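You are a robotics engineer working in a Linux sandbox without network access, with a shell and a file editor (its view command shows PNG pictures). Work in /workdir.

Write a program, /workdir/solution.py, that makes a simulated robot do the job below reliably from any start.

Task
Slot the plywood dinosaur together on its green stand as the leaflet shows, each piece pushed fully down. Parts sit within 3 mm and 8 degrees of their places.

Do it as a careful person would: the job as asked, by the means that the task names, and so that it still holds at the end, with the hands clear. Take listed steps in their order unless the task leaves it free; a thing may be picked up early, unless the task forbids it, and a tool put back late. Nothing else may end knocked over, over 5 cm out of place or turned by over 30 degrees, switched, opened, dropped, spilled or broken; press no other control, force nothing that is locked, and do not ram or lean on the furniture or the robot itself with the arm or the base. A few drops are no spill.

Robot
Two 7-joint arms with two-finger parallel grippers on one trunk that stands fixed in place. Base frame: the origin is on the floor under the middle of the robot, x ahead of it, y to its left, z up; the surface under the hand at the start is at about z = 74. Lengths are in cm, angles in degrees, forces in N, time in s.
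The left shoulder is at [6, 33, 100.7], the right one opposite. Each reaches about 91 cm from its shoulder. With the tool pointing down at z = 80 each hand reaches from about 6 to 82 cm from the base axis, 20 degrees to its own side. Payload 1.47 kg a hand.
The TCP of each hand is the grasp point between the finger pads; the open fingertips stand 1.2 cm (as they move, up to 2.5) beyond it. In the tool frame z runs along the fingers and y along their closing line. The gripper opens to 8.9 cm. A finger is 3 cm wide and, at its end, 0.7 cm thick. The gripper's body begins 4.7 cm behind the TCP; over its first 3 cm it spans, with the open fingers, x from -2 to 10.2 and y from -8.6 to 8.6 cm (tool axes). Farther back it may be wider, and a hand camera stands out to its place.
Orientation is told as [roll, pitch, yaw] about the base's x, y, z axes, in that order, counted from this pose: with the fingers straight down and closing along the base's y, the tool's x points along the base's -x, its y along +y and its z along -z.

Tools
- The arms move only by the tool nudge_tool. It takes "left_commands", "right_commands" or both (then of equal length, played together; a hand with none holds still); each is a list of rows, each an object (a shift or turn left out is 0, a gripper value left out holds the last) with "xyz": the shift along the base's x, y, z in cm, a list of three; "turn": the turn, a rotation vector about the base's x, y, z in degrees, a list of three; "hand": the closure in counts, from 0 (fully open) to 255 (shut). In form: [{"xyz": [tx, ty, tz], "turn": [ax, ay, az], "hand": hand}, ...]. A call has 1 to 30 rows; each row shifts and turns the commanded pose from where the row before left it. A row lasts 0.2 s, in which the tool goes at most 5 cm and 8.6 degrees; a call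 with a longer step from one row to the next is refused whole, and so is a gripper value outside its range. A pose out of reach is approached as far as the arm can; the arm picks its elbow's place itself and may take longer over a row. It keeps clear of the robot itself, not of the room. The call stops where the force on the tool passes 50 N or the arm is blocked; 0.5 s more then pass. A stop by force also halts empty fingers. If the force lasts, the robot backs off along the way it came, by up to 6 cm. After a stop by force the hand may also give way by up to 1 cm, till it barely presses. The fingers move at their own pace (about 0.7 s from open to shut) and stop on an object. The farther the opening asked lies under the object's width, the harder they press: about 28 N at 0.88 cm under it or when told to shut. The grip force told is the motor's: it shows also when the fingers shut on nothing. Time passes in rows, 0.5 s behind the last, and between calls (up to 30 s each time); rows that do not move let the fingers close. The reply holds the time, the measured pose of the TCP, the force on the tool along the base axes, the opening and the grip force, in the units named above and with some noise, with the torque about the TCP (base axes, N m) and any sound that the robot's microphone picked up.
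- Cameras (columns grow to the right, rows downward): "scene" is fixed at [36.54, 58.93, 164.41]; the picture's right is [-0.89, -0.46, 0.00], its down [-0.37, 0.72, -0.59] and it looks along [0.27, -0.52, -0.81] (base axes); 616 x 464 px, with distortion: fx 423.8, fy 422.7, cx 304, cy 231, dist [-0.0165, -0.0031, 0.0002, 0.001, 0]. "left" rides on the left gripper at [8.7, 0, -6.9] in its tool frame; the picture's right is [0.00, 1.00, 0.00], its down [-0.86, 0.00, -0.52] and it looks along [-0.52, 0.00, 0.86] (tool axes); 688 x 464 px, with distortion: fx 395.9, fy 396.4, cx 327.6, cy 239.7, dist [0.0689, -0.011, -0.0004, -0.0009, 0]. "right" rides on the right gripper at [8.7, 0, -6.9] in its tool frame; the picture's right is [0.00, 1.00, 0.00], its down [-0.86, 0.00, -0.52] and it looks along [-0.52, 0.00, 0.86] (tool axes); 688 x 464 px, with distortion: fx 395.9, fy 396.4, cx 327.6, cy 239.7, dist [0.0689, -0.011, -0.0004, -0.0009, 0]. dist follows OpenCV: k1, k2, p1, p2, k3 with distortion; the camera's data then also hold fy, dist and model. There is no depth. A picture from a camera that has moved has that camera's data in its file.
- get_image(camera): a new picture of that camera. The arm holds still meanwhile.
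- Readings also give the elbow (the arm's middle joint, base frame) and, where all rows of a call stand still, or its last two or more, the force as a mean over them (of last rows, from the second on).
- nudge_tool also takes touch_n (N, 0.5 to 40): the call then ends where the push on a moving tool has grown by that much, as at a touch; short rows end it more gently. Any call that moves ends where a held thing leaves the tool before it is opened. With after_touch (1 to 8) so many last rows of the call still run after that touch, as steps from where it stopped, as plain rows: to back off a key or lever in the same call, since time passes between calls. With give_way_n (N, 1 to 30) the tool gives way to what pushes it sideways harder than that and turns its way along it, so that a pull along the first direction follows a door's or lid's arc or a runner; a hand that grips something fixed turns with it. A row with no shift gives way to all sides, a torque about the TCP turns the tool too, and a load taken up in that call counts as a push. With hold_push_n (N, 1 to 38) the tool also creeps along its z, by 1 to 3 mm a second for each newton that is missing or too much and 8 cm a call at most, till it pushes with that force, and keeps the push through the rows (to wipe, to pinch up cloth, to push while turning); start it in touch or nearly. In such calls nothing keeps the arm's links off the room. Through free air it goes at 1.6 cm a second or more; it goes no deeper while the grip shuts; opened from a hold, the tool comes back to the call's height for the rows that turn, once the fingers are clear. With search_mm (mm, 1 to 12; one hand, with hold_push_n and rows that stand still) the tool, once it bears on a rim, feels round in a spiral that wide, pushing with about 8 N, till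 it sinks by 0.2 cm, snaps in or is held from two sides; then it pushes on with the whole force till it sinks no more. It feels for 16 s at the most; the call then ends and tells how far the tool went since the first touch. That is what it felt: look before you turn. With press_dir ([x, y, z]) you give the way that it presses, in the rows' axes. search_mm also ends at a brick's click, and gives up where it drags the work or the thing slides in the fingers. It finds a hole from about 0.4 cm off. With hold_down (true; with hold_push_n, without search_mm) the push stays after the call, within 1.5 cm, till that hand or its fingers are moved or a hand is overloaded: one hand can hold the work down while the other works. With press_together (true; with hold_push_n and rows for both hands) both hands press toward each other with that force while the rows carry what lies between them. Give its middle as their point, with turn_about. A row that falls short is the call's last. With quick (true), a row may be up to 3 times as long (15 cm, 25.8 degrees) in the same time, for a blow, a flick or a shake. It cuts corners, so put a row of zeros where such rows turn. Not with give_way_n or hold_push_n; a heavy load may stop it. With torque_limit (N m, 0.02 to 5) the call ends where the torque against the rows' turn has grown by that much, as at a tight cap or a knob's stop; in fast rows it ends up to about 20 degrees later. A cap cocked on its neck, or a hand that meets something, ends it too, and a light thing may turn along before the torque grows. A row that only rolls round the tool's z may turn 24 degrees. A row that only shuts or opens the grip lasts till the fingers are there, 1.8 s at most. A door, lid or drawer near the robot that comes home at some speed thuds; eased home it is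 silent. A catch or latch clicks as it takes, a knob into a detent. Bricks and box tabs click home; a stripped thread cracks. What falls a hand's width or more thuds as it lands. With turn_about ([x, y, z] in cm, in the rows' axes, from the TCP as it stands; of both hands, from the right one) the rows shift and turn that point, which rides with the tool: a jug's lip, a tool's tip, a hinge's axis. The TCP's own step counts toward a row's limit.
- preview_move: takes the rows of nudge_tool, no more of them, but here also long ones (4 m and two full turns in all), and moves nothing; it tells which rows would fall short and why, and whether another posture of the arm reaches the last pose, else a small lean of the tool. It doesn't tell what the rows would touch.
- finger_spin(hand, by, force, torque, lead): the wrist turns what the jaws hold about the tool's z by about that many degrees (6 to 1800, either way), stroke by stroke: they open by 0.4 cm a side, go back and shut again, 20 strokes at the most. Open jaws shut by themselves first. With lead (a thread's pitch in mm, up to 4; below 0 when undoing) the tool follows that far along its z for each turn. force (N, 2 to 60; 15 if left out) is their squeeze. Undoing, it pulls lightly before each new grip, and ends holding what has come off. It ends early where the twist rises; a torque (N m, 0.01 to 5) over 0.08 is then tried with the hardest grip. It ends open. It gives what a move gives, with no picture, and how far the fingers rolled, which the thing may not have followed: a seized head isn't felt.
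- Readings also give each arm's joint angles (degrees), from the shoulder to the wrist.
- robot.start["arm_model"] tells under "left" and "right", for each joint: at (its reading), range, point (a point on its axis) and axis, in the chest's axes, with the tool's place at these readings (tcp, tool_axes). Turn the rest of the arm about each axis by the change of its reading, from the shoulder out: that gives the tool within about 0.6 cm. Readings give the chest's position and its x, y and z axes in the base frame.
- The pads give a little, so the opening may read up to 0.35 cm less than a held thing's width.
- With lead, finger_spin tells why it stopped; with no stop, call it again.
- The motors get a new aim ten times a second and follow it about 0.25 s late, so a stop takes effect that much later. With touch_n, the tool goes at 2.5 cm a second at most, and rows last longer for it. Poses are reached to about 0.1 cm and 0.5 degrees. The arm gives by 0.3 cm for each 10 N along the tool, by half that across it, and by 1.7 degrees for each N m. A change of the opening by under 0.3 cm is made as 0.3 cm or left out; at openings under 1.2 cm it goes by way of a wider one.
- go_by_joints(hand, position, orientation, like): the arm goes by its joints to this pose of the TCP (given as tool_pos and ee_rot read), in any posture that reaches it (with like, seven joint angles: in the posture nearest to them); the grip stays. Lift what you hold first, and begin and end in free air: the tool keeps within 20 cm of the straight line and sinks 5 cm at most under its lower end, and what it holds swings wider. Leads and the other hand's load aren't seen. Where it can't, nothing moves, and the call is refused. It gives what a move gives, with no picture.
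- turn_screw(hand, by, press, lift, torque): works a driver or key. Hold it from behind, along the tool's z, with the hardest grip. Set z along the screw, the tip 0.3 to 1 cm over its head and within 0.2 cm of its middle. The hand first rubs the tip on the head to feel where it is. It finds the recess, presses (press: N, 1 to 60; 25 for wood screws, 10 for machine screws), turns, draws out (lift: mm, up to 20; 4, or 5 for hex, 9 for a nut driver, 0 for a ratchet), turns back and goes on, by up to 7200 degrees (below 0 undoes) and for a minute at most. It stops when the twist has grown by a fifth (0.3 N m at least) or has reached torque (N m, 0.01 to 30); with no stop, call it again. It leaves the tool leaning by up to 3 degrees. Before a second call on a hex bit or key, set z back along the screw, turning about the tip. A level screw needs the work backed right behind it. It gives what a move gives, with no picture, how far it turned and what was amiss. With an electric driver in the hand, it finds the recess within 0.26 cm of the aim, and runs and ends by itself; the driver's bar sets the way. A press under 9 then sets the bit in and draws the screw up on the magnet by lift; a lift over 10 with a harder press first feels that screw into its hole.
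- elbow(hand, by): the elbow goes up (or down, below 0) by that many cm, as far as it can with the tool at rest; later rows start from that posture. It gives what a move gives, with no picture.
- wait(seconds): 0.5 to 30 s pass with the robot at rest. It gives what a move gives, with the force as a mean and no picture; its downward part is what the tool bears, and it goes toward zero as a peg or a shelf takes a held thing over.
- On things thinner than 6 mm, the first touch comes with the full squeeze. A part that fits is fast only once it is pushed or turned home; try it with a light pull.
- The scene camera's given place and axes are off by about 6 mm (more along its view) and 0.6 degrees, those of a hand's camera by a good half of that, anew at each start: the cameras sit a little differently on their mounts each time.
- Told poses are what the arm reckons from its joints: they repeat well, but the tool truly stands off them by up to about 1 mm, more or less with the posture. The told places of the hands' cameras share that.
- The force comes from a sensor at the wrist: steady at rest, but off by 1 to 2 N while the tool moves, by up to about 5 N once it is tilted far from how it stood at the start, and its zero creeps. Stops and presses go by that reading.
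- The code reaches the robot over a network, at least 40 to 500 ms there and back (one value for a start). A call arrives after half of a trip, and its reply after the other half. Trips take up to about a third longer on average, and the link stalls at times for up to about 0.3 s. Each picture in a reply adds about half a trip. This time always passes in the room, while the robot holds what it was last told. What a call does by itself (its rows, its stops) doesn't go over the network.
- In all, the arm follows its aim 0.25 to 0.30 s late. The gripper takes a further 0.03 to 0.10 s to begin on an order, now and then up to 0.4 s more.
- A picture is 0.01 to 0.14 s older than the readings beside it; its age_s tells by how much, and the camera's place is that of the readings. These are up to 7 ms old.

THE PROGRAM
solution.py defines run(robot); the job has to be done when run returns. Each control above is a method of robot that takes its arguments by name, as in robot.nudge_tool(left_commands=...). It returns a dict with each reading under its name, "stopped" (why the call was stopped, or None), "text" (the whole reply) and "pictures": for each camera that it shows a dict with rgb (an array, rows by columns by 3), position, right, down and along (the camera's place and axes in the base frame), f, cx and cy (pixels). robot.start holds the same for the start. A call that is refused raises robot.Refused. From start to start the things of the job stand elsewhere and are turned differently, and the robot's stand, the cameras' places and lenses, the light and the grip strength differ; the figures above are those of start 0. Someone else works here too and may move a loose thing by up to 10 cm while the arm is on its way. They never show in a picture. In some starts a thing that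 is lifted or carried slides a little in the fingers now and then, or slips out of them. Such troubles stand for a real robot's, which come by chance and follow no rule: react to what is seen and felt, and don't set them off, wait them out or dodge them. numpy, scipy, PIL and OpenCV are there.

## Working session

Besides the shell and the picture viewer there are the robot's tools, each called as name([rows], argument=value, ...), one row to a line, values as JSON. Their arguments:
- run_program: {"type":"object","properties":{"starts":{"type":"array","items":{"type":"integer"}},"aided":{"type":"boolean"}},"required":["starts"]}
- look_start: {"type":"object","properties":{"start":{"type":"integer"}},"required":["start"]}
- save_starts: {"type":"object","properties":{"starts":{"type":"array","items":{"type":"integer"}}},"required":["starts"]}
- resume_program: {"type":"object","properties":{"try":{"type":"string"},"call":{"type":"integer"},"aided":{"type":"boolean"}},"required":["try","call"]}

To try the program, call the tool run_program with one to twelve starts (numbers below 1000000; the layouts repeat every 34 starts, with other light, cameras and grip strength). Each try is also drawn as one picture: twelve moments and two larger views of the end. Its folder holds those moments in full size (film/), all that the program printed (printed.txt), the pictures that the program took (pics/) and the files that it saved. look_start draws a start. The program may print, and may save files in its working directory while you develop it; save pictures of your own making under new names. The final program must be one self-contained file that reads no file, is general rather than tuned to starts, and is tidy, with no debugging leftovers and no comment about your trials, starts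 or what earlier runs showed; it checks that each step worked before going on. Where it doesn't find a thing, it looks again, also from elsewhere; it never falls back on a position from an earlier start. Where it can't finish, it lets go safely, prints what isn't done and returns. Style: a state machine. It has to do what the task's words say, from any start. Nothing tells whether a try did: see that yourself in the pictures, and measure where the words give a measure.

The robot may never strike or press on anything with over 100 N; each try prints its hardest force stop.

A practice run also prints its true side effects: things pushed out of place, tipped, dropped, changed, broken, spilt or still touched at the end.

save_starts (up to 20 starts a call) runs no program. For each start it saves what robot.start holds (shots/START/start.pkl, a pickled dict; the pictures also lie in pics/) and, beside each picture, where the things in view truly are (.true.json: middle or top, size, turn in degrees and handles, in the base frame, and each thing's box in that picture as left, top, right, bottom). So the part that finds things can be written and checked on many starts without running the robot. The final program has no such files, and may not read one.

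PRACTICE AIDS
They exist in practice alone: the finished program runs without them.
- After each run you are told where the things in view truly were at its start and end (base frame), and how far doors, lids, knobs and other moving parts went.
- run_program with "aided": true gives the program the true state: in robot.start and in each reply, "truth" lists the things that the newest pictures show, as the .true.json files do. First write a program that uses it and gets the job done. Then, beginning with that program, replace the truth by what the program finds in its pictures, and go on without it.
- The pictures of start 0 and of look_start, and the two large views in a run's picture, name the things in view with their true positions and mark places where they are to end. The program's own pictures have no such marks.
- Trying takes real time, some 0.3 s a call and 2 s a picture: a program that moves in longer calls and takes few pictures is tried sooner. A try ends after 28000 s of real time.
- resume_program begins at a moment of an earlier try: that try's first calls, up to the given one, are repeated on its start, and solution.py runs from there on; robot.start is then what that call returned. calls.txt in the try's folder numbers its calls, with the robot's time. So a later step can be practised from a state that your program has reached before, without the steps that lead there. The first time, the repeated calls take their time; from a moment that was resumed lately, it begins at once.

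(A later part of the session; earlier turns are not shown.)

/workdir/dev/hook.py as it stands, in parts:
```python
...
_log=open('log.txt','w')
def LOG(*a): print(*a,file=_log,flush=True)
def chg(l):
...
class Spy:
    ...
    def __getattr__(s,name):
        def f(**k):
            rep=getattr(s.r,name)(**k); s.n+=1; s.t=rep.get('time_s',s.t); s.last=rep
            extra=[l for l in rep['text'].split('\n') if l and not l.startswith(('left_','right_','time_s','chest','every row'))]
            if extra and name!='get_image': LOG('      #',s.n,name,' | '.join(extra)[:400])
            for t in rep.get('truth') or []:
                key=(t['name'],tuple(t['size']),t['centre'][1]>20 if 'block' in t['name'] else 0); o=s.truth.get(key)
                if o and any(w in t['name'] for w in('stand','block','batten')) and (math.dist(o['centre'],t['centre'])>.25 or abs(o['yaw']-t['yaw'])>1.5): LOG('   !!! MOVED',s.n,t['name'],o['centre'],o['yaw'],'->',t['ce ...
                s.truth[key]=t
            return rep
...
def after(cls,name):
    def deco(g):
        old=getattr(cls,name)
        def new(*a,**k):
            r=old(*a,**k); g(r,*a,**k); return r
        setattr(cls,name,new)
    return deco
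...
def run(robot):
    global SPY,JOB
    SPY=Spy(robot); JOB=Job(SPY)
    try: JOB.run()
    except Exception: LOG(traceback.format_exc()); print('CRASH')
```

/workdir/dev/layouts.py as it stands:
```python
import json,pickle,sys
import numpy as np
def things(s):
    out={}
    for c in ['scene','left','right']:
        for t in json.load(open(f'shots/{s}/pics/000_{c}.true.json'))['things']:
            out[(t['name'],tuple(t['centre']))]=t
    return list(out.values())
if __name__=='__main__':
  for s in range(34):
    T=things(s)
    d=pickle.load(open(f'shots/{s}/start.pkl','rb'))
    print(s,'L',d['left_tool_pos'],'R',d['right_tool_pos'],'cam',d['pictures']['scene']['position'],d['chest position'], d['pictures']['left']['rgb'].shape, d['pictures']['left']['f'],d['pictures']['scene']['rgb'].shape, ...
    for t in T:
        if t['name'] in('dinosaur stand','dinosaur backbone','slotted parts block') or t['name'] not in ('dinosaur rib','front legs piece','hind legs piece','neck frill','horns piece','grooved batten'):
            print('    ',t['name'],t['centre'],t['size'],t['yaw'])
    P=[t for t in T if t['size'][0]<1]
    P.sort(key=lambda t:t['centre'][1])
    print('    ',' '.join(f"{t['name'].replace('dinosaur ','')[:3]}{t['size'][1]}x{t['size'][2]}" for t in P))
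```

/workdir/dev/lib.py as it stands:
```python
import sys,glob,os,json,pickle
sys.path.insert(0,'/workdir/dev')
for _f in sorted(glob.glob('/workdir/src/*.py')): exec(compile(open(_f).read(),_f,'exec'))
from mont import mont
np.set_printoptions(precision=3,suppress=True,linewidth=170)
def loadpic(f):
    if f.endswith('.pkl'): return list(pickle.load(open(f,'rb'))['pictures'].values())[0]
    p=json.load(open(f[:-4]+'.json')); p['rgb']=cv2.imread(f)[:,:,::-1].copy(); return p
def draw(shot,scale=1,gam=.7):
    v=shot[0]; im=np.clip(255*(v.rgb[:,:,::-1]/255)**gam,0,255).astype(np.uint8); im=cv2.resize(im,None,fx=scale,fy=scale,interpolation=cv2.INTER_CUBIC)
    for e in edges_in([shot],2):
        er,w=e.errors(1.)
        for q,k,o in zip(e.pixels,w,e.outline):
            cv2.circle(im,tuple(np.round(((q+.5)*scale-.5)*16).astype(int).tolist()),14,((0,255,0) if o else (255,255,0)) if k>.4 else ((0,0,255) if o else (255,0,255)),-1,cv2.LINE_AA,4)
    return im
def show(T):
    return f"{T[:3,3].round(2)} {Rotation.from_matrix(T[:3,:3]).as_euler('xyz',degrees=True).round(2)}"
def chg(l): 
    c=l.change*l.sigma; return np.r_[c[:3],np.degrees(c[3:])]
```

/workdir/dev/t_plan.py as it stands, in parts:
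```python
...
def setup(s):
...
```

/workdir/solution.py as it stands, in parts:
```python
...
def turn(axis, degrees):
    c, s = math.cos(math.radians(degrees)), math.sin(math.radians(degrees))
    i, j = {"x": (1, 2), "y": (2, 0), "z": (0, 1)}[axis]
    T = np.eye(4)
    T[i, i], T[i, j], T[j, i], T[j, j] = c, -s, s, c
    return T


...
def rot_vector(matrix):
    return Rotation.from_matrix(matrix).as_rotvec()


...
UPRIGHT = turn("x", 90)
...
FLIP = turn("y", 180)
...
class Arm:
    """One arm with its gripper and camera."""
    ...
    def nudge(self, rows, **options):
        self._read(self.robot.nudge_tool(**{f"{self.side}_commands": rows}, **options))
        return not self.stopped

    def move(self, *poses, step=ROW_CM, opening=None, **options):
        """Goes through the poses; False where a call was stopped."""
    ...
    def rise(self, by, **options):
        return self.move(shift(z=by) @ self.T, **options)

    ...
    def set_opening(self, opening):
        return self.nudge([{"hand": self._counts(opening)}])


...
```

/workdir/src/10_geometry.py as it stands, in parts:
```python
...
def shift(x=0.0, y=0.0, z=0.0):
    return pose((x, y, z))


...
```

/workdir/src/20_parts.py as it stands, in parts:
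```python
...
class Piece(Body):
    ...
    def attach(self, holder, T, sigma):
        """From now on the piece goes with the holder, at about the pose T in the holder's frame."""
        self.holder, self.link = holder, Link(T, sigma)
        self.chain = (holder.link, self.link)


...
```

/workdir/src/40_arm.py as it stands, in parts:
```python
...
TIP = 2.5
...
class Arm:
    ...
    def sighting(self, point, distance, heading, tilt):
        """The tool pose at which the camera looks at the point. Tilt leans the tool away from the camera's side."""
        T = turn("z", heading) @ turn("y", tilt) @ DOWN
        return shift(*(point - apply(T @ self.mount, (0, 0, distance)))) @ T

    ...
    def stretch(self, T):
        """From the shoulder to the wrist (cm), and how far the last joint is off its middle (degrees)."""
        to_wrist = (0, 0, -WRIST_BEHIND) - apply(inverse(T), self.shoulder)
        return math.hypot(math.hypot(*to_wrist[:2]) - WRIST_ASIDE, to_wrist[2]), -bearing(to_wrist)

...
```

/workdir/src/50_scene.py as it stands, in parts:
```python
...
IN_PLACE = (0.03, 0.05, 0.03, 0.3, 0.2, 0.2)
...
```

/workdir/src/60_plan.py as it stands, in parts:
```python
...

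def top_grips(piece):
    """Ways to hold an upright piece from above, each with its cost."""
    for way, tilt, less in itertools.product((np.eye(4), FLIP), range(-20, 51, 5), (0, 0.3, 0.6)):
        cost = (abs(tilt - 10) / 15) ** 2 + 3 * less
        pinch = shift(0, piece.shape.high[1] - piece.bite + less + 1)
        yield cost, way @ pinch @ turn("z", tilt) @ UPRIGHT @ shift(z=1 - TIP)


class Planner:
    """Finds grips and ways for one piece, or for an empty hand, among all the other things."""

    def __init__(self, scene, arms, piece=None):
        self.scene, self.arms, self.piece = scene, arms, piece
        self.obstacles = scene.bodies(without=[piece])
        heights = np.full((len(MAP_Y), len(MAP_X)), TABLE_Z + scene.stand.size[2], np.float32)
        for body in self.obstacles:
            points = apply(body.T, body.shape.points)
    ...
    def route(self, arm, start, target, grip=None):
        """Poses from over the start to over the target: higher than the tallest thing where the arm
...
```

```bash
cd /workdir && sed -i 's/range(-20, 51, 5), (0, 0.3, 0.6))/range(-20, 51, 5), (0, 0.3, 0.6, 0.9))/' src/60_plan.py && cat > dev/t2.py <<'E'
from t_plan import *
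j=setup(12); L=j.arms[0]
T=L.sighting(np.array([60,52,76]),48,180,25); print(L.stretch(T),L.stretch(shift(40,0,-10)@T))
for s in (22,24,3):
    j=setup(s); S=j.scene; L=j.arms[0]
    for p in S.pieces[:2]: p.attach(S.stand,p.goal,IN_PLACE)
    b=S.backbone; P=Planner(S,j.arms,b); print(S.stand.place,S.bases[1].place)
    for c,g in list(top_grips(b))[::8]:
        G=S.stand.T@b.goal@g
        print(round(c,1),np.array(L.stretch(b.T@g)),np.array(L.stretch(G)),np.array(L.stretch(shift(z=6)@G)),P.route(L,b.T@g,G,g) is not None)
E
python3 dev/t2.py
```

```text
(51.981613072126294, 19.21085051008041) (81.91218584670264, 12.379781519291226)
(np.float64(70.1), np.float64(15.6), 132.0) (np.float64(46.1), np.float64(7.6), -92.0)
4.0 [45.968 53.635] [  52.512 -143.091] [  54.019 -144.237] False
1.8 [43.214 55.795] [  56.229 -145.55 ] [  57.866 -146.073] False
0.4 [40.652 58.932] [  60.158 -146.997] [  61.836 -146.997] False
0.0 [38.38  63.118] [  64.163 -147.586] [  65.803 -147.103] False
0.4 [36.494 68.398] [  68.121 -147.376] [  69.658 -146.401] False
1.8 [35.077 74.731] [  71.929 -146.347] [  73.307 -144.822] False
4.0 [34.192 81.934] [  75.496 -144.391] [  76.667 -142.2  ] False
7.1 [33.875 89.649] [  78.745 -141.298] [  79.665 -138.251] False
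2.8 [  37.383 -114.379] [66.154 32.42 ] [67.751 33.145] False
1.0 [  39.473 -119.11 ] [62.159 32.607] [63.827 32.85 ] False
0.1 [  41.903 -122.763] [58.176 33.612] [59.844 33.359] False
0.1 [  44.573 -125.402] [54.334 35.54 ] [55.918 34.721] False
1.0 [  47.387 -127.1  ] [50.78  38.596] [52.186 37.078] False
2.8 [  50.252 -127.915] [47.669 43.124] [48.797 40.682] False
5.4 [  53.086 -127.877] [45.145 49.63 ] [45.905 45.931] False
(np.float64(67.6), np.float64(9.4), 119.99999999999999) (np.float64(45.9), np.float64(8.5), -89.0)
4.0 [45.634 51.568] [  52.699 -136.403] [  54.222 -137.716] False
1.8 [42.739 53.642] [  56.109 -139.106] [  57.759 -139.714] False
0.4 [40.026 56.719] [  59.73  -140.752] [  61.419 -140.752] False
0.0 [37.598 60.894] [  63.436 -141.479] [  65.087 -140.914] False
0.4 [35.559 66.244] [  67.115 -141.345] [  68.66  -140.213] False
1.8 [34.    72.768] [  70.666 -140.34 ] [  72.048 -138.593] False
4.0 [32.993 80.309] [  74.002 -138.382] [  75.169 -135.923] False
7.1 [32.579 88.5  ] [  77.046 -135.307] [  77.953 -131.991] False
2.8 [  36.523 -116.58 ] [65.285 38.482] [66.892 39.326] False
1.0 [  38.769 -121.336] [61.58  38.775] [63.259 39.06 ] False
0.1 [  41.353 -124.951] [57.901 39.95 ] [59.581 39.654] False
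0.1 [  44.17  -127.515] [54.37  42.102] [55.967 41.157] False
1.0 [  47.118 -129.119] [51.115 45.41 ] [52.54  43.689] False
2.8 [  50.101 -129.828] [48.271 50.14 ] [49.431 47.454] False
5.4 [  53.036 -129.674] [45.958 56.624] [46.769 52.732] False
(np.float64(72.8), np.float64(30.7), -107.0) (np.float64(52.0), np.float64(21.7), -80.0)
4.0 [44.909 59.446] [ 58.708 100.328] [ 60.218 102.08 ] False
1.8 [42.576 62.   ] [ 59.656 102.723] [ 61.278 103.599] False
0.4 [40.473 65.442] [ 60.785 104.706] [ 62.445 104.706] False
0.0 [38.683 69.782] [ 62.057 106.234] [ 63.68  105.378] False
0.4 [37.28  74.973] [ 63.433 107.277] [ 64.947 105.602] False
1.8 [36.324 80.884] [ 64.868 107.82 ] [ 66.206 105.375] False
4.0 [35.858 87.276] [ 66.318 107.853] [ 67.42 104.7 ] False
7.1 [35.901 93.818] [ 67.74  107.377] [ 68.554 103.59 ] False
2.8 [  37.929 -107.723] [ 62.735 -73.183] [ 64.312 -74.454] False
1.0 [  39.534 -112.499] [ 61.406 -74.471] [ 63.056 -74.903] False
0.1 [  41.491 -116.391] [ 60.2   -76.231] [ 61.85  -75.794] False
0.1 [  43.719 -119.386] [ 59.157 -78.427] [ 60.732 -77.11 ] False
1.0 [  46.135 -121.508] [ 58.312 -81.005] [ 59.738 -78.824] False
2.8 [  48.655 -122.789] [ 57.692 -83.893] [ 58.899 -80.893] False
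5.4 [  51.2   -123.258] [ 57.319 -86.998] [ 58.245 -83.261] False
```

```bash
cd /workdir && sed -i 's/to_wrist\[2\]), -bearing(to_wrist)/to_wrist[2]), bearing(to_wrist)/' src/40_arm.py && python3 - <<'E'
s=open('/workdir/src/60_plan.py').read()
a=s.index('def top_grips'); b=s.index('class Planner')
s=s[:a]+'''def top_grips(piece):
    """Ways to hold an upright piece from above, each with its cost."""
    asides = (0, -2.8, 2.8) if piece.name == "backbone" else (0,)
    for way, tilt, less, aside in itertools.product((np.eye(4), FLIP), range(-20, 51, 5), (0, 0.3, 0.6, 0.9), asides):
        cost = (abs(tilt - 10) / 15) ** 2 + 3 * less + abs(aside) / 2
        pinch = shift(aside, piece.shape.high[1] - piece.bite + less + 1)
        yield cost, pinch @ way @ turn("z", tilt) @ UPRIGHT @ shift(z=1 - TIP)


'''+s[b:]
open('/workdir/src/60_plan.py','w').write(s)
E
timeout 560 python3 dev/t_plan.py; cat src/*.py dev/hook.py dev/ins1.py > solution.py
```

```text
0 fro:l10 hin:r10 bac:l10 ora:l0 red:l10 tea:l10 gre:r15 yel:r15 pin:r10 pur:l10 blu:r10 hor:l10 fri:r25 0.3
1 fro:l10 hin:l15 red:l10>BL bac:l10 ora:l10 red:l10 tea:l10 gre:l10 yel:l10 pin:l10 pur:l10 blu:l20 hor:l10 fri:l15 0.3
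2 fro:l10 hin:r10 bac:l10 ora:l0 red:l10 tea:l10 gre:r15 yel:r15 pin:r10 pur:l10 blu:r10 hor:l10 fri:l20 0.4
3 fro:l15 hin:l15 bac:l10 ora:l15 red:l15 tea:l10 gre:l10 yel:l20 pin:l15 pur:l10 blu:l20 hor:l20 fri:l20 0.5
4 fro:l10 hin:l10 red:l10>BL gre:l10>BL bac:l10 ora:l0 red:l10 tea:l10 gre:l10 yel:l10 pin:l10 pur:l10 blu:l20 hor:l10 fri:l15 0.5
5 fro:l10 hin:r25 bac:l10 ora:l0 red:l10 tea:l10 gre:l25 yel:r45 pin:r20 pur:l10 blu:r25 hor:l10 fri:l40 0.5
6 fro:l10 hin:r10 bac:l10 ora:l0 red:l10 tea:l10 gre:r15 yel:r20 pin:r10 pur:l10 blu:r10 hor:l10 fri:l30 0.6
7 fro:l10 hin:l30 bac:l10 ora:l10 red:l10 tea:l10 gre:l20 yel:r15>BA yel:l10 pin:r20 pur:l10 blu:r15>BA blu:l10 hor:l15 fri:l40 5.7
8 fro:l10 hin:l10 bac:l10 ora:l0 red:l10 tea:l10 gre:l10 yel:l10 pin:l10 pur:l10 blu:l15 hor:l10 fri:l15 0.6
9 fro:l10 hin:r20 bac:l10 ora:l10 red:l10 tea:l10 gre:l20 yel:r50 pin:r20 pur:l10 blu:r25 hor:l15 fri:l45 0.4
10 fro:l10 hin:r20 bac:l10 ora:l0 red:l10 tea:l10 gre:l25 yel:l40 pin:r20 pur:l10 blu:r20 hor:l10 fri:l35 0.4
11 fro:l10 hin:r10 bac:l10 ora:l0 red:l10 tea:l10 gre:l15 yel:l25 pin:r10 pur:l10 blu:r10 hor:l10 fri:l20 0.8
12 fro:l10 hin:r25 bac:l20 ora:l15 red:l15 tea:l15 gre:l20 yel:l35 pin:r15 !!!no hand can fetch the purple rib 0.4
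13 fro:l10 hin:l10 red:l10>BL bac:l10 ora:l0 red:l10 tea:l10 gre:l10 yel:l10 pin:l10 pur:l10 blu:l15 hor:l10 fri:l10 1.0
14 fro:l10 hin:r20 bac:l10 ora:l10 red:l10 tea:l10 gre:r35 yel:r45 pin:r15 pur:l10 blu:r20 hor:l10 fri:r15>BA fri:l10 0.6
15 fro:l10 hin:r25 bac:l10 ora:l10 red:l10 tea:l10 gre:l20 yel:r50 pin:r20 pur:l10 blu:r15>BA blu:l15 hor:l10 fri:r10>BA fri:l10 4.3
16 fro:l10 hin:l15 bac:l10 ora:l10 red:l10 tea:l10 gre:l10 yel:l10 pin:l10 pur:l10 blu:l20 hor:l10 fri:l15 0.3
17 fro:l10 hin:l10 bac:l10 ora:l0 red:l10 tea:l10 gre:l10 yel:l10 pin:l10 pur:l10 blu:l15 hor:l10 fri:l10 0.5
18 fro:l10 hin:r15 red:l10>BL bac:l10 ora:l0 red:l10 tea:l10 gre:l10 yel:r35 pin:r10 pur:l10 blu:r15 hor:l10 fri:l40 0.6
19 fro:l10 hin:r15 red:l10>BL bac:l10 ora:l0 red:l10 tea:l10 gre:l20 yel:r30 pin:r10 pur:l10 blu:r10 hor:l10 fri:r10>BA fri:l10 0.7
20 fro:l10 hin:l15 gre:l10>BL bac:l10 ora:l0 red:l10 tea:l10 gre:l10 yel:l25 pin:l10 pur:l10 blu:r25 hor:l10 fri:l15 0.8
21 fro:l10 hin:l20 bac:l10 ora:l10 red:l10 tea:l15 gre:l15 yel:l30 pin:r20 !!!no hand can fetch the purple rib 0.3
22 fro:l15 hin:r25 bac:l10 ora:l20 red:l10>BA red:r35 tea:l10 gre:l20 yel:r35 pin:r15>BA pin:l10 pur:l10 blu:r10>BA blu:l10 hor:l10>BA hor:r40 fri:r40 10.6
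23 fro:l10 hin:r15 bac:l10 ora:l0 red:l10 tea:l10 gre:l10 yel:l30 pin:r10 pur:l10 blu:r15 hor:l10 fri:l20 0.5
24 fro:l15 hin:r20 bac:l10 ora:l15 red:l30 tea:l10 gre:l20 yel:r25 pin:l20 pur:l10 blu:r25 hor:l50 fri:r20 0.5
25 fro:l10 hin:l10 red:l10>BL bac:l25 ora:l0 red:l10 tea:l10 gre:l10 yel:l25 pin:r10 pur:l10 blu:r20 hor:l10 fri:l15 0.6
26 fro:l10 hin:r15 bac:l10 ora:l0 red:l10 tea:l10 gre:l15 yel:r10>BL yel:l10 pin:r10 pur:l10 blu:r15 hor:l10 fri:l30 0.9
27 fro:l10 hin:l40 bac:l10 ora:l15 red:l10 tea:l10 gre:l15 yel:r15>BA yel:l10 pin:l15 pur:l10 blu:r15>BA blu:l10 hor:l15 fri:r15>BA fri:l10 2.6
28 fro:l10 hin:l10 bac:l10 ora:l0 red:l10 tea:l10 gre:l10 yel:l10 pin:l10 pur:l10 blu:l15 hor:l10 fri:l10 0.7
29 fro:l10 hin:l10 gre:l10>BL bac:l10 ora:l15 red:l10 tea:l10 gre:l10 yel:l20 pin:l10 pur:l10 blu:l20 hor:l15 fri:l15 0.4
30 fro:l10 hin:l10 bac:l10 ora:l0 red:l10 tea:l10 gre:l10 yel:l10 pin:l10 pur:l10 blu:r20 hor:l10 fri:l15 0.4
31 fro:l10 hin:l15 bac:l10 ora:l10 red:l10 tea:l10 gre:l10 yel:l20 pin:l15 pur:l10 blu:r15>BL blu:l15 hor:l10 fri:l20 5.7
32 fro:l10 hin:r35 bac:l10 ora:l10 red:l10 tea:l10 gre:l20 yel:r15>BA yel:l10 pin:r15 pur:l15>BL pur:l10 blu:r15>BA blu:l10 hor:l15 fri:r10>BA fri:l10 6.5
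33 fro:l10 hin:r15 gre:r10>BL bac:l10 ora:l0 red:l10 tea:l10 gre:r20 yel:r25 pin:r10 pur:l10 blu:r15 hor:l10 fri:r45 0.3
```

run_program(starts=[30], aided=true)

```text
start 30: the program ran to its end; ended at 179 s after 91 calls; force stops 0; side effects: none; picture: runs/010_start30/film.png
truly, at the start (base frame, cm): dinosaur stand middle [64.3, 20.5, 75.3], turned -85.0 degrees; dinosaur backbone middle [42.9, 17.9, 78.8], turned -90.0 degrees; front legs piece middle [56.2, 53.2, 82.1], turned -71.0 degrees; hind legs piece middle [56.6, -11.3, 82.2], turned -97.0 degrees; dinosaur rib middle [58.5, 46.5, 79.6], turned -71.0 degrees; dinosaur rib middle [55.0, 56.5, 80.3], turned -71.0 degrees; dinosaur rib middle [55.8, -18.3, 80.7], turned -97.0 degrees; dinosaur rib middle [57.4, -4.4, 80.5], turned -97.0 degrees; dinosaur rib middle [57.3, 49.8, 80.0], turned -71.0 degrees; dinosaur rib middle [55.4, -21.8, 79.1], turned -97.0 degrees; dinosaur rib middle [52.7, 63.1, 78.6], turned -71.0 degrees; dinosaur rib middle [57.0, -7.9, 78.1], turned -97.0 degrees; neck frill middle [56.2, -14.8, 79.0], turned -97.0 degrees; horns piece middle [53.8, 59.7, 78.8], turned -71.0 degrees; grooved batten middle [42.9, 17.7, 75.1], turned -90.0 degrees; slotted parts block middle [56.4, -13.1, 75.1], turned -97.0 degrees
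truly, at the end (base frame, cm): dinosaur stand middle [64.3, 20.5, 75.3], turned -85.0 degrees; dinosaur backbone middle [42.9, 17.9, 78.8], turned -90.0 degrees; front legs piece middle [63.6, 27.1, 82.1], turned -85.0 degrees; hind legs piece middle [56.6, -11.3, 82.2], turned -97.0 degrees; dinosaur rib middle [58.5, 46.5, 79.6], turned -71.0 degrees; dinosaur rib middle [55.0, 56.5, 80.3], turned -71.0 degrees; dinosaur rib middle [57.4, -4.4, 80.5], turned -97.0 degrees; dinosaur rib middle [57.3, 49.8, 80.0], turned -71.0 degrees; dinosaur rib middle [52.7, 63.1, 78.6], turned -71.0 degrees; neck frill middle [56.2, -14.8, 79.0], turned -97.0 degrees; horns piece middle [53.8, 59.7, 78.8], turned -71.0 degrees; dinosaur leaflet middle [87.6, 21.9, 87.3], turned -85.0 degrees; grooved batten middle [42.9, 17.7, 75.1], turned -90.0 degrees; slotted parts block middle [56.4, -13.1, 75.1], turned -97.0 degrees; slotted parts block middle [55.6, 54.8, 75.1], turned -71.0 degrees
CRASH
```

```bash
cd /workdir; cat runs/010_start30/log.txt
```

```text
[0 0s] get_ready
      # 1 nudge_tool left joints allow a turn about the tool's z of: [30.0, -330.0]
      # 2 nudge_tool left joints allow a turn about the tool's z of: [150.0, -200.0]
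      # 3 nudge_tool right joints allow a turn about the tool's z of: [340.0, -80.0]
      # 4 nudge_tool right joints allow a turn about the tool's z of: [200.0, -200.0]
[4 13s] survey
      # 5 nudge_tool right joints allow a turn about the tool's z of: [150.0, -190.0]
      # 7 nudge_tool right joints allow a turn about the tool's z of: [130.0, -230.0]
      # 9 nudge_tool left joints allow a turn about the tool's z of: [240.0, -210.0]
      # 11 nudge_tool left joints allow a turn about the tool's z of: [190.0, -150.0]
      # 13 nudge_tool left joints allow a turn about the tool's z of: [140.0, -200.0]
    find_base stand True [ 64.26  20.84 -84.75]
    find_base batten True [ 42.91  18.09 -89.87]
    find_base block True [ 55.64  55.13 108.99]
    find_base block True [ 56.53 -13.37 -96.94]
[14 28s] new
      # 15 nudge_tool left joints allow a turn about the tool's z of: [70.0, -280.0]
      # 17 nudge_tool left joints allow a turn about the tool's z of: [160.0, -210.0]
      # 19 nudge_tool left joints allow a turn about the tool's z of: [190.0, -220.0]
      # 21 nudge_tool left joints allow a turn about the tool's z of: [240.0, -130.0]
      # 23 nudge_tool left joints allow a turn about the tool's z of: [120.0, -250.0]
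      # 25 nudge_tool left joints allow a turn about the tool's z of: [190.0, -150.0]
      # 27 nudge_tool left joints allow a turn about the tool's z of: [280.0, -80.0]
      # 29 nudge_tool right joints allow a turn about the tool's z of: [200.0, -200.0]
      # 30 nudge_tool left joints allow a turn about the tool's z of: [110.0, -280.0]
      # 32 nudge_tool left joints allow a turn about the tool's z of: [190.0, -150.0]
      # 34 nudge_tool left joints allow a turn about the tool's z of: [250.0, -190.0]
      # 36 nudge_tool left joints allow a turn about the tool's z of: [280.0, -140.0]
      # 38 nudge_tool right joints allow a turn about the tool's z of: [80.0, -270.0]
      # 40 nudge_tool right joints allow a turn about the tool's z of: [170.0, -200.0]
      # 42 nudge_tool right joints allow a turn about the tool's z of: [130.0, -240.0]
      # 44 nudge_tool right joints allow a turn about the tool's z of: [260.0, -110.0]
    find_stored backbone ('batten', array([42.91, 17.32, 74.86]), np.float64(0.88))
    find_stored hind legs ('block', array([ 56.6 , -11.37,  74.85]), np.float64(0.87))
    find_stored front legs ('block', array([56.16, 53.13, 74.82]), np.float64(0.74))
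    find_stored yellow rib ('block', array([ 55.77, -18.36,  74.84]), np.float64(0.91))
    find_stored green rib ('block', array([57.35, -4.46, 74.87]), np.float64(0.84))
    find_stored orange rib ('block', array([55.04, 56.37, 74.8 ]), np.float64(0.92))
    find_stored teal rib ('block', array([57.3 , 49.82, 74.77]), np.float64(0.5))
    find_stored frill ('block', array([ 56.17, -14.89,  74.79]), np.float64(0.82))
    find_stored red rib ('block', array([58.49, 46.52, 74.79]), np.float64(0.8))
    find_stored blue rib ('block', array([ 55.35, -21.83,  74.79]), np.float64(0.64))
    find_stored purple rib ('block', array([52.75, 63.06, 74.77]), np.float64(0.56))
    find_stored horns ('block', array([53.78, 59.72, 74.76]), np.float64(0.54))
    find_stored pink rib ('block', array([56.96, -7.9 , 74.78]), np.float64(0.66))
    mounts [array([ 0.19,  0.15, -0.17,  0.14,  0.19, -0.16]), array([-0.05,  0.07, -0.39, -0.1 , -0.15, -0.22])] [array([ 64.26,  20.48, -84.58]), array([ 42.87,  17.68, -89.72]), array([ 55.6 ,  54.83, 109.11]), array([ 56.37, -13.17, -96.73])]
    cpu 10.2
[45 93s] new
  PLAN front legs left stand cost 0.0 tilt 10 [ 0.26 13.68  0.  ] [array([43.41, -2.88]), array([47.19, 12.02])]
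[45 93s] pick
      # 46 nudge_tool left joints allow a turn about the tool's z of: [170.0, -170.0]
    refit ['048_left'] block 0.75 [-0.05  0.02  0.01 -0.01 -0.01  0.01]
      # 48 nudge_tool left joints allow a turn about the tool's z of: [170.0, -170.0]
      # 49 nudge_tool left joints allow a turn about the tool's z of: [210.0, -180.0]
      # 50 nudge_tool left joints allow a turn about the tool's z of: [210.0, -180.0]
      # 51 nudge_tool left joints allow a turn about the tool's z of: [210.0, -180.0]
      # 52 nudge_tool left joints allow a turn about the tool's z of: [210.0, -180.0]
      # 53 nudge_tool left joints allow a turn about the tool's z of: [180.0, -180.0]
[53 117s] carry
      # 54 nudge_tool right joints allow a turn about the tool's z of: [200.0, -200.0]
      # 55 nudge_tool left joints allow a turn about the tool's z of: [170.0, -170.0]
      # 56 nudge_tool left joints allow a turn about the tool's z of: [170.0, -170.0]
      # 57 nudge_tool left joints allow a turn about the tool's z of: [170.0, -170.0]
      # 58 nudge_tool left joints allow a turn about the tool's z of: [210.0, -160.0]
    refit ['060_left'] stand 0.98 [-0.    0.    0.04 -0.   -0.    0.02]
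[59 127s] align
      # 60 nudge_tool right joints allow a turn about the tool's z of: [300.0, -160.0]
      # 61 nudge_tool left joints allow a turn about the tool's z of: [210.0, -160.0]
      # 62 nudge_tool left joints allow a turn about the tool's z of: [220.0, -160.0]
    refit ['064_left', '065_right'] stand 0.99 [ 0.01  0.01  0.06  0.   -0.01 -0.05] ('cam', array([-0.06, -0.03,  0.08,  0.03, -0.05,  0.02]))
      held [np.float64(0.92), np.float64(0.85)] [ 0.09 -0.05 -0.01  0.05  0.08  0.52]
[64 141s] insert
      # 65 nudge_tool left joints allow a turn about the tool's z of: [220.0, -160.0]
      # 66 nudge_tool left joints allow a turn about the tool's z of: [220.0, -160.0]
      # 67 nudge_tool left joints allow a turn about the tool's z of: [220.0, -160.0]
    hover err [0.01 0.04 0.06 0.17 0.08 0.5 ]
      # 68 nudge_tool left joints allow a turn about the tool's z of: [220.0, -160.0]
      # 69 nudge_tool left joints allow a turn about the tool's z of: [220.0, -160.0]
    z 2.1 meas [ 0.04 -0.05  2.04] [0.18 0.08 0.4 ] F [-0.3  0.1 -0.1] M [-0.01 -0.05  0.  ]
      # 70 nudge_tool left joints allow a turn about the tool's z of: [220.0, -160.0]
    z 1.7 meas [-0.03 -0.05  1.72] [0.18 0.08 0.4 ] F [-0.3  0.2 -0.5] M [-0.04 -0.07  0.04]
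      # 71 nudge_tool left joints allow a turn about the tool's z of: [220.0, -160.0]
    z 1.3 meas [ 0.01 -0.04  1.36] [ 0.18 -0.02  0.4 ] F [-0.3  0.2 -0.2] M [-0.04  0.03  0.03]
      # 72 nudge_tool left joints allow a turn about the tool's z of: [220.0, -160.0]
    z 0.9 meas [ 0.   -0.04  0.92] [0.18 0.08 0.4 ] F [-0.2  0.2 -0.1] M [-0.03 -0.06  0.05]
      # 73 nudge_tool left joints allow a turn about the tool's z of: [220.0, -160.0]
    z 0.7 meas [ 0.02 -0.02  0.72] [0.18 0.08 0.4 ] F [0.1 0.1 0.2] M [-0.02 -0.02  0.04]
      # 74 nudge_tool left joints allow a turn about the tool's z of: [220.0, -160.0]
    z 0.5 meas [ 0.03 -0.01  0.49] [0.18 0.08 0.4 ] F [-0.1  0.2  0.1] M [-0.03 -0.05  0.03]
      # 75 nudge_tool left joints allow a turn about the tool's z of: [220.0, -160.0]
    z 0.3 meas [ 0.03 -0.02  0.3 ] [0.2  0.08 0.3 ] F [0.  0.1 0.2] M [-0.04 -0.04  0.05]
      # 76 nudge_tool left joints allow a turn about the tool's z of: [220.0, -160.0]
    z 0.1 meas [ 0.03 -0.01  0.17] [0.2  0.08 0.3 ] F [0.1 0.3 2. ] M [-0.05 -0.07  0.03]
      # 77 nudge_tool left joints allow a turn about the tool's z of: [220.0, -160.0]
    z -0.1 meas [ 0.02 -0.03  0.17] [0.2  0.08 0.3 ] F [0.5 0.8 5. ] M [-0.04  0.06  0.03]
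      # 78 nudge_tool left joints allow a turn about the tool's z of: [220.0, -160.0]
    z -0.3 meas [ 0.03 -0.04  0.17] [0.3  0.08 0.3 ] F [-3.6  0.8  9.1] M [-0.02  0.12  0.04]
      # 79 nudge_tool left joints allow a turn about the tool's z of: [220.0, -160.0]
    z -0.5 meas [ 0.06 -0.09  0.18] [0.3  0.08 0.3 ] F [-4.8  0.9 12. ] M [0.01 0.17 0.06]
      # 80 nudge_tool left joints allow a turn about the tool's z of: [220.0, -160.0]
    z -0.7 meas [ 0.06 -0.08  0.18] [0.3  0.28 0.3 ] F [-5.4  0.5 14.4] M [0.   0.15 0.07]
      # 81 nudge_tool left joints allow a turn about the tool's z of: [220.0, -160.0]
    z -0.9 meas [ 0.07 -0.09  0.18] [0.3  0.28 0.3 ] F [-7.6  0.7 17.4] M [0.06 0.08 0.06]
      # 82 nudge_tool left joints allow a turn about the tool's z of: [220.0, -160.0]
    z -1.1 meas [ 0.09 -0.08  0.11] [0.32 0.48 0.2 ] F [-8.1  0.6 19.2] M [0.1  0.03 0.08]
      # 83 nudge_tool left joints allow a turn about the tool's z of: [220.0, -160.0]
    z -1.3 meas [ 0.13 -0.13 -0.01] [0.32 0.68 0.2 ] F [-7.4  1.2 19.8] M [0.13 0.   0.08]
      # 84 nudge_tool left joints allow a turn about the tool's z of: [220.0, -160.0]
    z -1.5 meas [ 0.19 -0.1  -0.15] [0.4  0.68 0.3 ] F [-6.9  1.4 20. ] M [0.17 0.02 0.06]
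      # 85 nudge_tool left joints allow a turn about the tool's z of: [220.0, -160.0]
    z -1.7 meas [ 0.19 -0.09 -0.29] [0.3  0.88 0.3 ] F [-5.6  1.3 20.4] M [ 0.17 -0.05  0.06]
      # 86 nudge_tool left joints allow a turn about the tool's z of: [220.0, -160.0]
    relax [ 0.19 -0.08 -0.29] [-5.3  1.4 20.4]
      # 87 nudge_tool left joints allow a turn about the tool's z of: [220.0, -160.0]
    relax [ 0.2  -0.08 -0.3 ] [-2.7  1.5 12.6]
      # 88 nudge_tool left joints allow a turn about the tool's z of: [220.0, -160.0]
    open 1.29 [ 0.15 -0.07 -0.31] [-0.1  0.2  0.2]
      # 89 nudge_tool left joints allow a turn about the tool's z of: [220.0, -160.0]
    refit ['091_left', '092_right'] stand 0.98 [-0.01 -0.    0.05  0.01  0.01  0.02] ('cam', array([-0.06,  0.01,  0.08,  0.03, -0.05, -0.  ]))
      placed front legs 0.96 [ 0.    0.13 -0.    0.01 -0.12 -0.  ]
[91 179s] new
  PLAN hind legs left stand cost 0.2 tilt 10 [-0.26 13.78 -0.  ] [array([57.25, 36.24]), array([51.76, 25.34])]
[91 179s] pick
Traceback (most recent call last):
  File "solution.py", line 1209, in run
    try: JOB.run()
         ~~~~~~~^^
  File "solution.py", line 1201, in _run
    try: state=state()
               ~~~~~^^
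  File "solution.py", line 1035, in pick
    self.travel(arm, piece.T @ grip, APPROACH_OPENING)
    ~~~~~~~~~~~^^^^^^^^^^^^^^^^^^^^^^^^^^^^^^^^^^^^^^^
  File "solution.py", line 1108, in travel
    self.travel(other, self.resting(other))
    ~~~~~~~~~~~^^^^^^^^^^^^^^^^^^^^^^^^^^^^
  File "solution.py", line 1108, in travel
    self.travel(other, self.resting(other))
    ~~~~~~~~~~~^^^^^^^^^^^^^^^^^^^^^^^^^^^^
  File "solution.py", line 1108, in travel
    self.travel(other, self.resting(other))
    ~~~~~~~~~~~^^^^^^^^^^^^^^^^^^^^^^^^^^^^
  File "solution.py", line 1104, in travel
    route = Planner(self.scene, self.arms, load).route(arm, arm.T, target, load and inverse(load.link.T))
            ~~~~~~~^^^^^^^^^^^^^^^^^^^^^^^^^^^^^
  File "solution.py", line 888, in __init__
    np.maximum.at(heights, self._cells(points), points[:, 2])
                           ~~~~~~~~~~~^^^^^^^^
  File "solution.py", line 894, in _cells
    return tuple(np.clip(np.rint((points[:, axis] - marks[0]) / MAP_CELL).astype(int), 0, len(marks) - 1)
  File "solution.py", line 894, in <genexpr>
    return tuple(np.clip(np.rint((points[:, axis] - marks[0]) / MAP_CELL).astype(int), 0, len(marks) - 1)
                 ~~~~~~~^^^^^^^^^^^^^^^^^^^^^^^^^^^^^^^^^^^^^^^^^^^^^^^^^^^^^^^^^^^^^^^^^^^^^^^^^^^^^^^^^
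RecursionError: maximum recursion depth exceeded
```

```bash
cd /workdir && python3 - <<'E'
s=open('dev/hook.py').read()
s=s.replace("'chest','every row'))]","'chest','every row')) and 'joints allow' not in l]").replace("        setattr(cls,name,new)","        new.__name__=name; setattr(cls,name,new)").replace("LOG(traceback.format_exc())","LOG(traceback.format_exc()[-1500:])")
s=s.replace("def LOG(*a): print(*a,file=_log,flush=True)","import re\ndef LOG(*a): print(re.sub(r'np.float64|array','',' '.join(map(str,a))),file=_log,flush=True)")
open('dev/hook.py','w').write(s)
E
cat > dev/ex6.py <<'E'
def run(robot):
    global SPY
    SPY=Spy(robot); st=dict(robot.start)
    st.update(robot.wait(seconds=.5)); st['pictures']={'left':robot.get_image(camera='left')['pictures']['left']}
    st['arm_model']={'left':{'point':[[6,33,0]]}}; SPY.start=st
    arm=Arm(SPY,'left'); T0=arm.T
    arm.set_opening(0); arm.nudge([{},{},{}]); f0=arm.force
    arm.rise(-5,touch_n=4); LOG('touch',arm.T[:3,3],arm.force-f0)
    for i in range(14):
        ok=arm.nudge([{'xyz':[0,0,-.25]},{},{}]); LOG(arm.T[:3,3],arm.force-f0)
        if not ok or (arm.force-f0)[2]>40: break
    arm.rise(3); LOG('after rise 3',arm.T[:3,3]); arm.move(T0); arm.set_opening(1.6); arm.rise(-5.5,touch_n=6); arm.set_opening(0); LOG(arm.opening,arm.force-f0)
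    for i in range(8):
        arm.nudge([{'xyz':[0,0,.15]},{},{}]); LOG('pull',arm.T[:3,3],arm.force-f0)
    arm.rise(-3,touch_n=10); LOG('touch10',arm.T[:3,3],arm.force-f0)
    arm.nudge([{},{},{}]); LOG(arm.T[:3,3],arm.force-f0)
    arm.set_opening(1.6); arm.rise(8)
    T1=arm.T
    for ax in range(3):
        for d in [.2]*4+[-.2]*6+[.2]*2:
            v=[0,0,0]; v[ax]=d
            arm.nudge([{'turn':v}]); LOG('turn',v,arm.T[:3,3]-T1[:3,3],np.degrees(rot_vector(arm.T[:3,:3]@T1[:3,:3].T)),arm.joints)
    for ax in range(2):
        for d in [.05]*4+[-.05]*6+[.05]*2:
            v=[0,0,0]; v[ax]=d
            arm.nudge([{'xyz':v}]); LOG('xyz',v,arm.T[:3,3]-T1[:3,3],np.degrees(rot_vector(arm.T[:3,:3]@T1[:3,:3].T)))
E
cat src/*.py dev/hook.py dev/ex6.py > solution.py
```

```text
(no output)
```

resume_program(try="010_start30", call=89)

```text
start 30: the program ran to its end; ended at 288 s after 94 calls; force stops 0; side effects: none; picture: runs/011_start30/film.png
truly, at the start (base frame, cm): dinosaur stand middle [64.3, 20.5, 75.3], turned -85.0 degrees; dinosaur backbone middle [42.9, 17.9, 78.8], turned -90.0 degrees; front legs piece middle [56.2, 53.2, 82.1], turned -71.0 degrees; hind legs piece middle [56.6, -11.3, 82.2], turned -97.0 degrees; dinosaur rib middle [58.5, 46.5, 79.6], turned -71.0 degrees; dinosaur rib middle [55.0, 56.5, 80.3], turned -71.0 degrees; dinosaur rib middle [55.8, -18.3, 80.7], turned -97.0 degrees; dinosaur rib middle [57.4, -4.4, 80.5], turned -97.0 degrees; dinosaur rib middle [57.3, 49.8, 80.0], turned -71.0 degrees; dinosaur rib middle [55.4, -21.8, 79.1], turned -97.0 degrees; dinosaur rib middle [52.7, 63.1, 78.6], turned -71.0 degrees; dinosaur rib middle [57.0, -7.9, 78.1], turned -97.0 degrees; neck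 frill middle [56.2, -14.8, 79.0], turned -97.0 degrees; horns piece middle [53.8, 59.7, 78.8], turned -71.0 degrees; grooved batten middle [42.9, 17.7, 75.1], turned -90.0 degrees; slotted parts block middle [56.4, -13.1, 75.1], turned -97.0 degrees
truly, at the end (base frame, cm): dinosaur stand middle [64.3, 20.5, 75.3], turned -85.0 degrees; dinosaur backbone middle [42.9, 17.9, 78.8], turned -90.0 degrees; front legs piece middle [63.6, 27.1, 82.1], turned -85.0 degrees; hind legs piece middle [56.6, -11.3, 82.2], turned -97.0 degrees; dinosaur rib middle [58.5, 46.5, 79.6], turned -71.0 degrees; dinosaur rib middle [55.0, 56.5, 80.3], turned -71.0 degrees; dinosaur rib middle [57.4, -4.4, 80.5], turned -97.0 degrees; dinosaur rib middle [57.3, 49.8, 80.0], turned -71.0 degrees; dinosaur rib middle [52.7, 63.1, 78.6], turned -71.0 degrees; neck frill middle [56.2, -14.8, 79.0], turned -97.0 degrees; horns piece middle [53.8, 59.7, 78.8], turned -71.0 degrees; dinosaur leaflet middle [87.6, 21.9, 87.3], turned -85.0 degrees; grooved batten middle [42.9, 17.7, 75.1], turned -90.0 degrees; slotted parts block middle [56.4, -13.1, 75.1], turned -97.0 degrees; slotted parts block middle [55.6, 54.8, 75.1], turned -71.0 degrees
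```

```bash
cd /workdir; cat runs/011*/log.txt
```

```text
      # 3 nudge_tool stopped in row 2 (left hand): the force on the tool changed by as much as was asked; the commanded pose now lies on the row's line, as far along as the tool got
touch [63.31 26.99 92.14] [ 0.3 -0.1  1.3]
[63.34 26.94 92.11] [-1.1 -0.1  4.8]
[63.38 26.89 92.1 ] [-2.9 -0.1  8.4]
[63.39 26.92 92.1 ] [-3.1  0.  10.8]
[63.43 26.86 92.06] [-4.4 -0.6 14.6]
[63.5  26.75 92.05] [-5.3 -0.7 17.7]
[63.49 26.79 92.04] [-6.2 -0.7 20.3]
[63.53 26.7  92.04] [-8.5 -0.9 25.2]
[63.55 26.7  92.05] [-9.8 -0.7 27.7]
[63.57 26.67 92.04] [-11.2  -0.9  31.9]
[63.57 26.66 92.04] [-12.2  -1.   34.7]
[63.59 26.59 92.05] [-14.2  -0.7  38.9]
[63.63 26.54 92.05] [-15.2  -0.4  41.9]
after rise 3 [63.33 26.98 92.15]
0.59 [0.1 0.9 0.3]
pull [63.35 26.94 88.28] [-0.6  1.   0.3]
pull [63.36 26.92 88.4 ] [-0.5  1.3 -0.2]
pull [63.34 26.96 88.61] [-0.1  1.1 -0.2]
pull [63.35 26.97 88.68] [-0.1  0.7 -0.2]
pull [63.36 26.92 88.85] [-0.7  1.4 -0.9]
pull [63.36 26.95 89.05] [-0.6  0.8 -0.3]
pull [63.35 26.98 89.13] [-0.5  0.6 -0.1]
pull [63.37 26.93 89.28] [-0.7  1.3 -0.8]
      # 29 nudge_tool stopped in row 1 (left hand): the force on the tool changed by as much as was asked; the commanded pose now lies on the row's line, as far along as the tool got
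touch10 [63.36 26.98 88.11] [0.  1.  0.5]
[63.36 26.98 88.11] [0.  0.8 0.5]
turn [0.2, 0, 0] [0.04 0.   0.01] [0. 0. 0.] [-17.5, 14.8, 26.8, 104.0, -11.5, 53.1, 19.3]
turn [0.2, 0, 0] [0.04 0.01 0.02] [0. 0. 0.] [-17.5, 14.8, 26.8, 104.0, -11.5, 53.1, 19.3]
turn [0.2, 0, 0] [0.04 0.01 0.01] [ 0.7  -0.14  0.03] [-17.1, 14.7, 26.6, 104.1, -12.4, 53.1, 20.0]
turn [0.2, 0, 0] [ 0.03 -0.01  0.02] [ 0.7  -0.14 -0.07] [-17.1, 14.8, 26.6, 104.1, -12.3, 53.1, 19.9]
turn [-0.2, 0, 0] [ 0.03 -0.01  0.01] [ 0.7  -0.14 -0.07] [-17.1, 14.8, 26.6, 104.1, -12.3, 53.1, 20.0]
turn [-0.2, 0, 0] [ 0.03 -0.01  0.01] [ 0.7  -0.14 -0.07] [-17.1, 14.8, 26.6, 104.1, -12.3, 53.1, 20.0]
turn [-0.2, 0, 0] [ 0.04 -0.01  0.02] [0. 0. 0.] [-17.4, 14.8, 26.8, 104.0, -11.5, 53.1, 19.3]
turn [-0.2, 0, 0] [0.04 0.   0.01] [0. 0. 0.] [-17.4, 14.8, 26.8, 104.0, -11.5, 53.1, 19.3]
turn [-0.2, 0, 0] [0.04 0.01 0.01] [0. 0. 0.] [-17.4, 14.8, 26.8, 104.0, -11.5, 53.1, 19.3]
turn [-0.2, 0, 0] [0.04 0.01 0.02] [-0.47 -0.24  0.01] [-17.7, 14.6, 26.9, 104.4, -10.9, 52.5, 18.9]
turn [0.2, 0, 0] [0.03 0.01 0.01] [-0.47 -0.24  0.01] [-17.7, 14.6, 26.8, 104.4, -10.9, 52.6, 18.9]
turn [0.2, 0, 0] [0.03 0.   0.01] [0. 0. 0.] [-17.4, 14.8, 26.7, 104.0, -11.5, 53.1, 19.3]
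turn [0, 0.2, 0] [0.03 0.   0.01] [0. 0. 0.] [-17.4, 14.8, 26.7, 104.0, -11.5, 53.1, 19.3]
turn [0, 0.2, 0] [0.04 0.02 0.04] [-0.23  0.38 -0.04] [-17.5, 15.1, 26.8, 103.5, -11.2, 53.7, 19.0]
turn [0, 0.2, 0] [0.02 0.02 0.01] [-0.24  0.48 -0.04] [-17.5, 15.1, 26.8, 103.5, -11.2, 53.7, 19.0]
turn [0, 0.2, 0] [0.02 0.02 0.02] [-0.24  0.48 -0.04] [-17.5, 15.1, 26.8, 103.5, -11.2, 53.7, 19.0]
turn [0, -0.2, 0] [0.02 0.02 0.01] [-0.24  0.48 -0.04] [-17.5, 15.1, 26.8, 103.5, -11.2, 53.7, 19.0]
turn [0, -0.2, 0] [0.02 0.02 0.01] [-0.24  0.48 -0.04] [-17.5, 15.1, 26.8, 103.5, -11.2, 53.7, 19.0]
turn [0, -0.2, 0] [ 0.03  0.01 -0.01] [-0.01  0.1   0.  ] [-17.4, 14.8, 26.7, 104.0, -11.5, 53.1, 19.3]
turn [0, -0.2, 0] [0.04 0.01 0.03] [0. 0. 0.] [-17.4, 14.8, 26.7, 104.0, -11.5, 53.1, 19.3]
turn [0, -0.2, 0] [0.04 0.01 0.02] [0. 0. 0.] [-17.4, 14.8, 26.7, 104.0, -11.5, 53.1, 19.3]
turn [0, -0.2, 0] [0.03 0.01 0.06] [-0.23 -0.72 -0.06] [-17.6, 14.3, 26.8, 104.9, -11.2, 51.9, 19.2]
turn [0, 0.2, 0] [ 0.01  0.   -0.01] [-0.01  0.1   0.  ] [-17.4, 14.8, 26.7, 104.0, -11.5, 53.1, 19.3]
turn [0, 0.2, 0] [0.04 0.   0.02] [0. 0. 0.] [-17.4, 14.8, 26.7, 104.0, -11.5, 53.1, 19.3]
turn [0, 0, 0.2] [0.03 0.   0.02] [0. 0. 0.] [-17.4, 14.8, 26.7, 104.0, -11.5, 53.1, 19.3]
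turn [0, 0, 0.2] [0.03 0.   0.02] [0.  0.  0.5] [-17.3, 14.8, 26.6, 104.0, -11.5, 53.1, 19.9]
turn [0, 0, 0.2] [ 0.03 -0.01  0.02] [0.  0.  0.5] [-17.3, 14.8, 26.6, 104.0, -11.5, 53.1, 19.9]
turn [0, 0, 0.2] [ 0.03 -0.01  0.02] [0.  0.  0.5] [-17.3, 14.8, 26.6, 104.0, -11.5, 53.1, 19.9]
turn [0, 0, -0.2] [ 0.03 -0.01  0.02] [0.  0.  0.5] [-17.3, 14.8, 26.6, 104.0, -11.5, 53.1, 19.9]
turn [0, 0, -0.2] [ 0.03 -0.01  0.02] [0.  0.  0.5] [-17.3, 14.8, 26.6, 104.0, -11.5, 53.1, 19.9]
turn [0, 0, -0.2] [ 0.03 -0.01  0.02] [-0.  -0.  -0.1] [-17.4, 14.8, 26.7, 104.0, -11.4, 53.1, 19.3]
turn [0, 0, -0.2] [ 0.03 -0.01  0.02] [0. 0. 0.] [-17.4, 14.8, 26.7, 104.0, -11.4, 53.1, 19.3]
turn [0, 0, -0.2] [ 0.03 -0.01  0.02] [0. 0. 0.] [-17.4, 14.8, 26.7, 104.0, -11.4, 53.1, 19.3]
turn [0, 0, -0.2] [ 0.03 -0.01  0.01] [-0.  -0.  -0.5] [-17.5, 14.8, 26.8, 104.0, -11.3, 53.1, 18.7]
turn [0, 0, 0.2] [ 0.03 -0.01  0.01] [-0.  -0.  -0.5] [-17.5, 14.8, 26.8, 104.0, -11.4, 53.1, 18.7]
turn [0, 0, 0.2] [ 0.03 -0.01  0.01] [-0.  -0.  -0.1] [-17.3, 14.8, 26.7, 104.0, -11.4, 53.1, 19.3]
xyz [0.05, 0, 0] [0.11 0.06 0.04] [0. 0. 0.]
xyz [0.05, 0, 0] [0.11 0.04 0.05] [0. 0. 0.]
xyz [0.05, 0, 0] [0.25 0.   0.03] [0. 0. 0.]
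xyz [0.05, 0, 0] [0.24 0.   0.01] [0. 0. 0.]
xyz [-0.05, 0, 0] [0.24 0.   0.01] [0. 0. 0.]
xyz [-0.05, 0, 0] [0.11 0.   0.01] [0. 0. 0.]
xyz [-0.05, 0, 0] [0.11 0.   0.03] [0. 0. 0.]
xyz [-0.05, 0, 0] [0.11 0.   0.03] [0. 0. 0.]
xyz [-0.05, 0, 0] [ 0.01 -0.04  0.01] [-0.  -0.  -0.1]
xyz [-0.05, 0, 0] [ 0.01 -0.03  0.02] [0. 0. 0.]
xyz [0.05, 0, 0] [ 0.01 -0.03  0.02] [0. 0. 0.]
xyz [0.05, 0, 0] [ 0.01 -0.03  0.02] [0. 0. 0.]
xyz [0, 0.05, 0] [0.09 0.06 0.03] [0. 0. 0.]
xyz [0, 0.05, 0] [0.05 0.12 0.02] [0. 0. 0.]
xyz [0, 0.05, 0] [0.05 0.11 0.03] [0. 0. 0.]
xyz [0, 0.05, 0] [0.01 0.21 0.02] [0. 0. 0.]
xyz [0, -0.05, 0] [0.01 0.2  0.02] [0. 0. 0.]
xyz [0, -0.05, 0] [0.06 0.1  0.02] [-0.  -0.  -0.1]
xyz [0, -0.05, 0] [0.06 0.11 0.02] [0. 0. 0.]
xyz [0, -0.05, 0] [0.09 0.   0.01] [-0.  -0.  -0.1]
xyz [0, -0.05, 0] [ 0.03 -0.04 -0.01] [0. 0. 0.]
xyz [0, -0.05, 0] [ 0.04 -0.12  0.03] [0. 0. 0.]
xyz [0, 0.05, 0] [-0.01 -0.05  0.  ] [0. 0. 0.]
xyz [0, 0.05, 0] [0.08 0.   0.  ] [0. 0. 0.]
```

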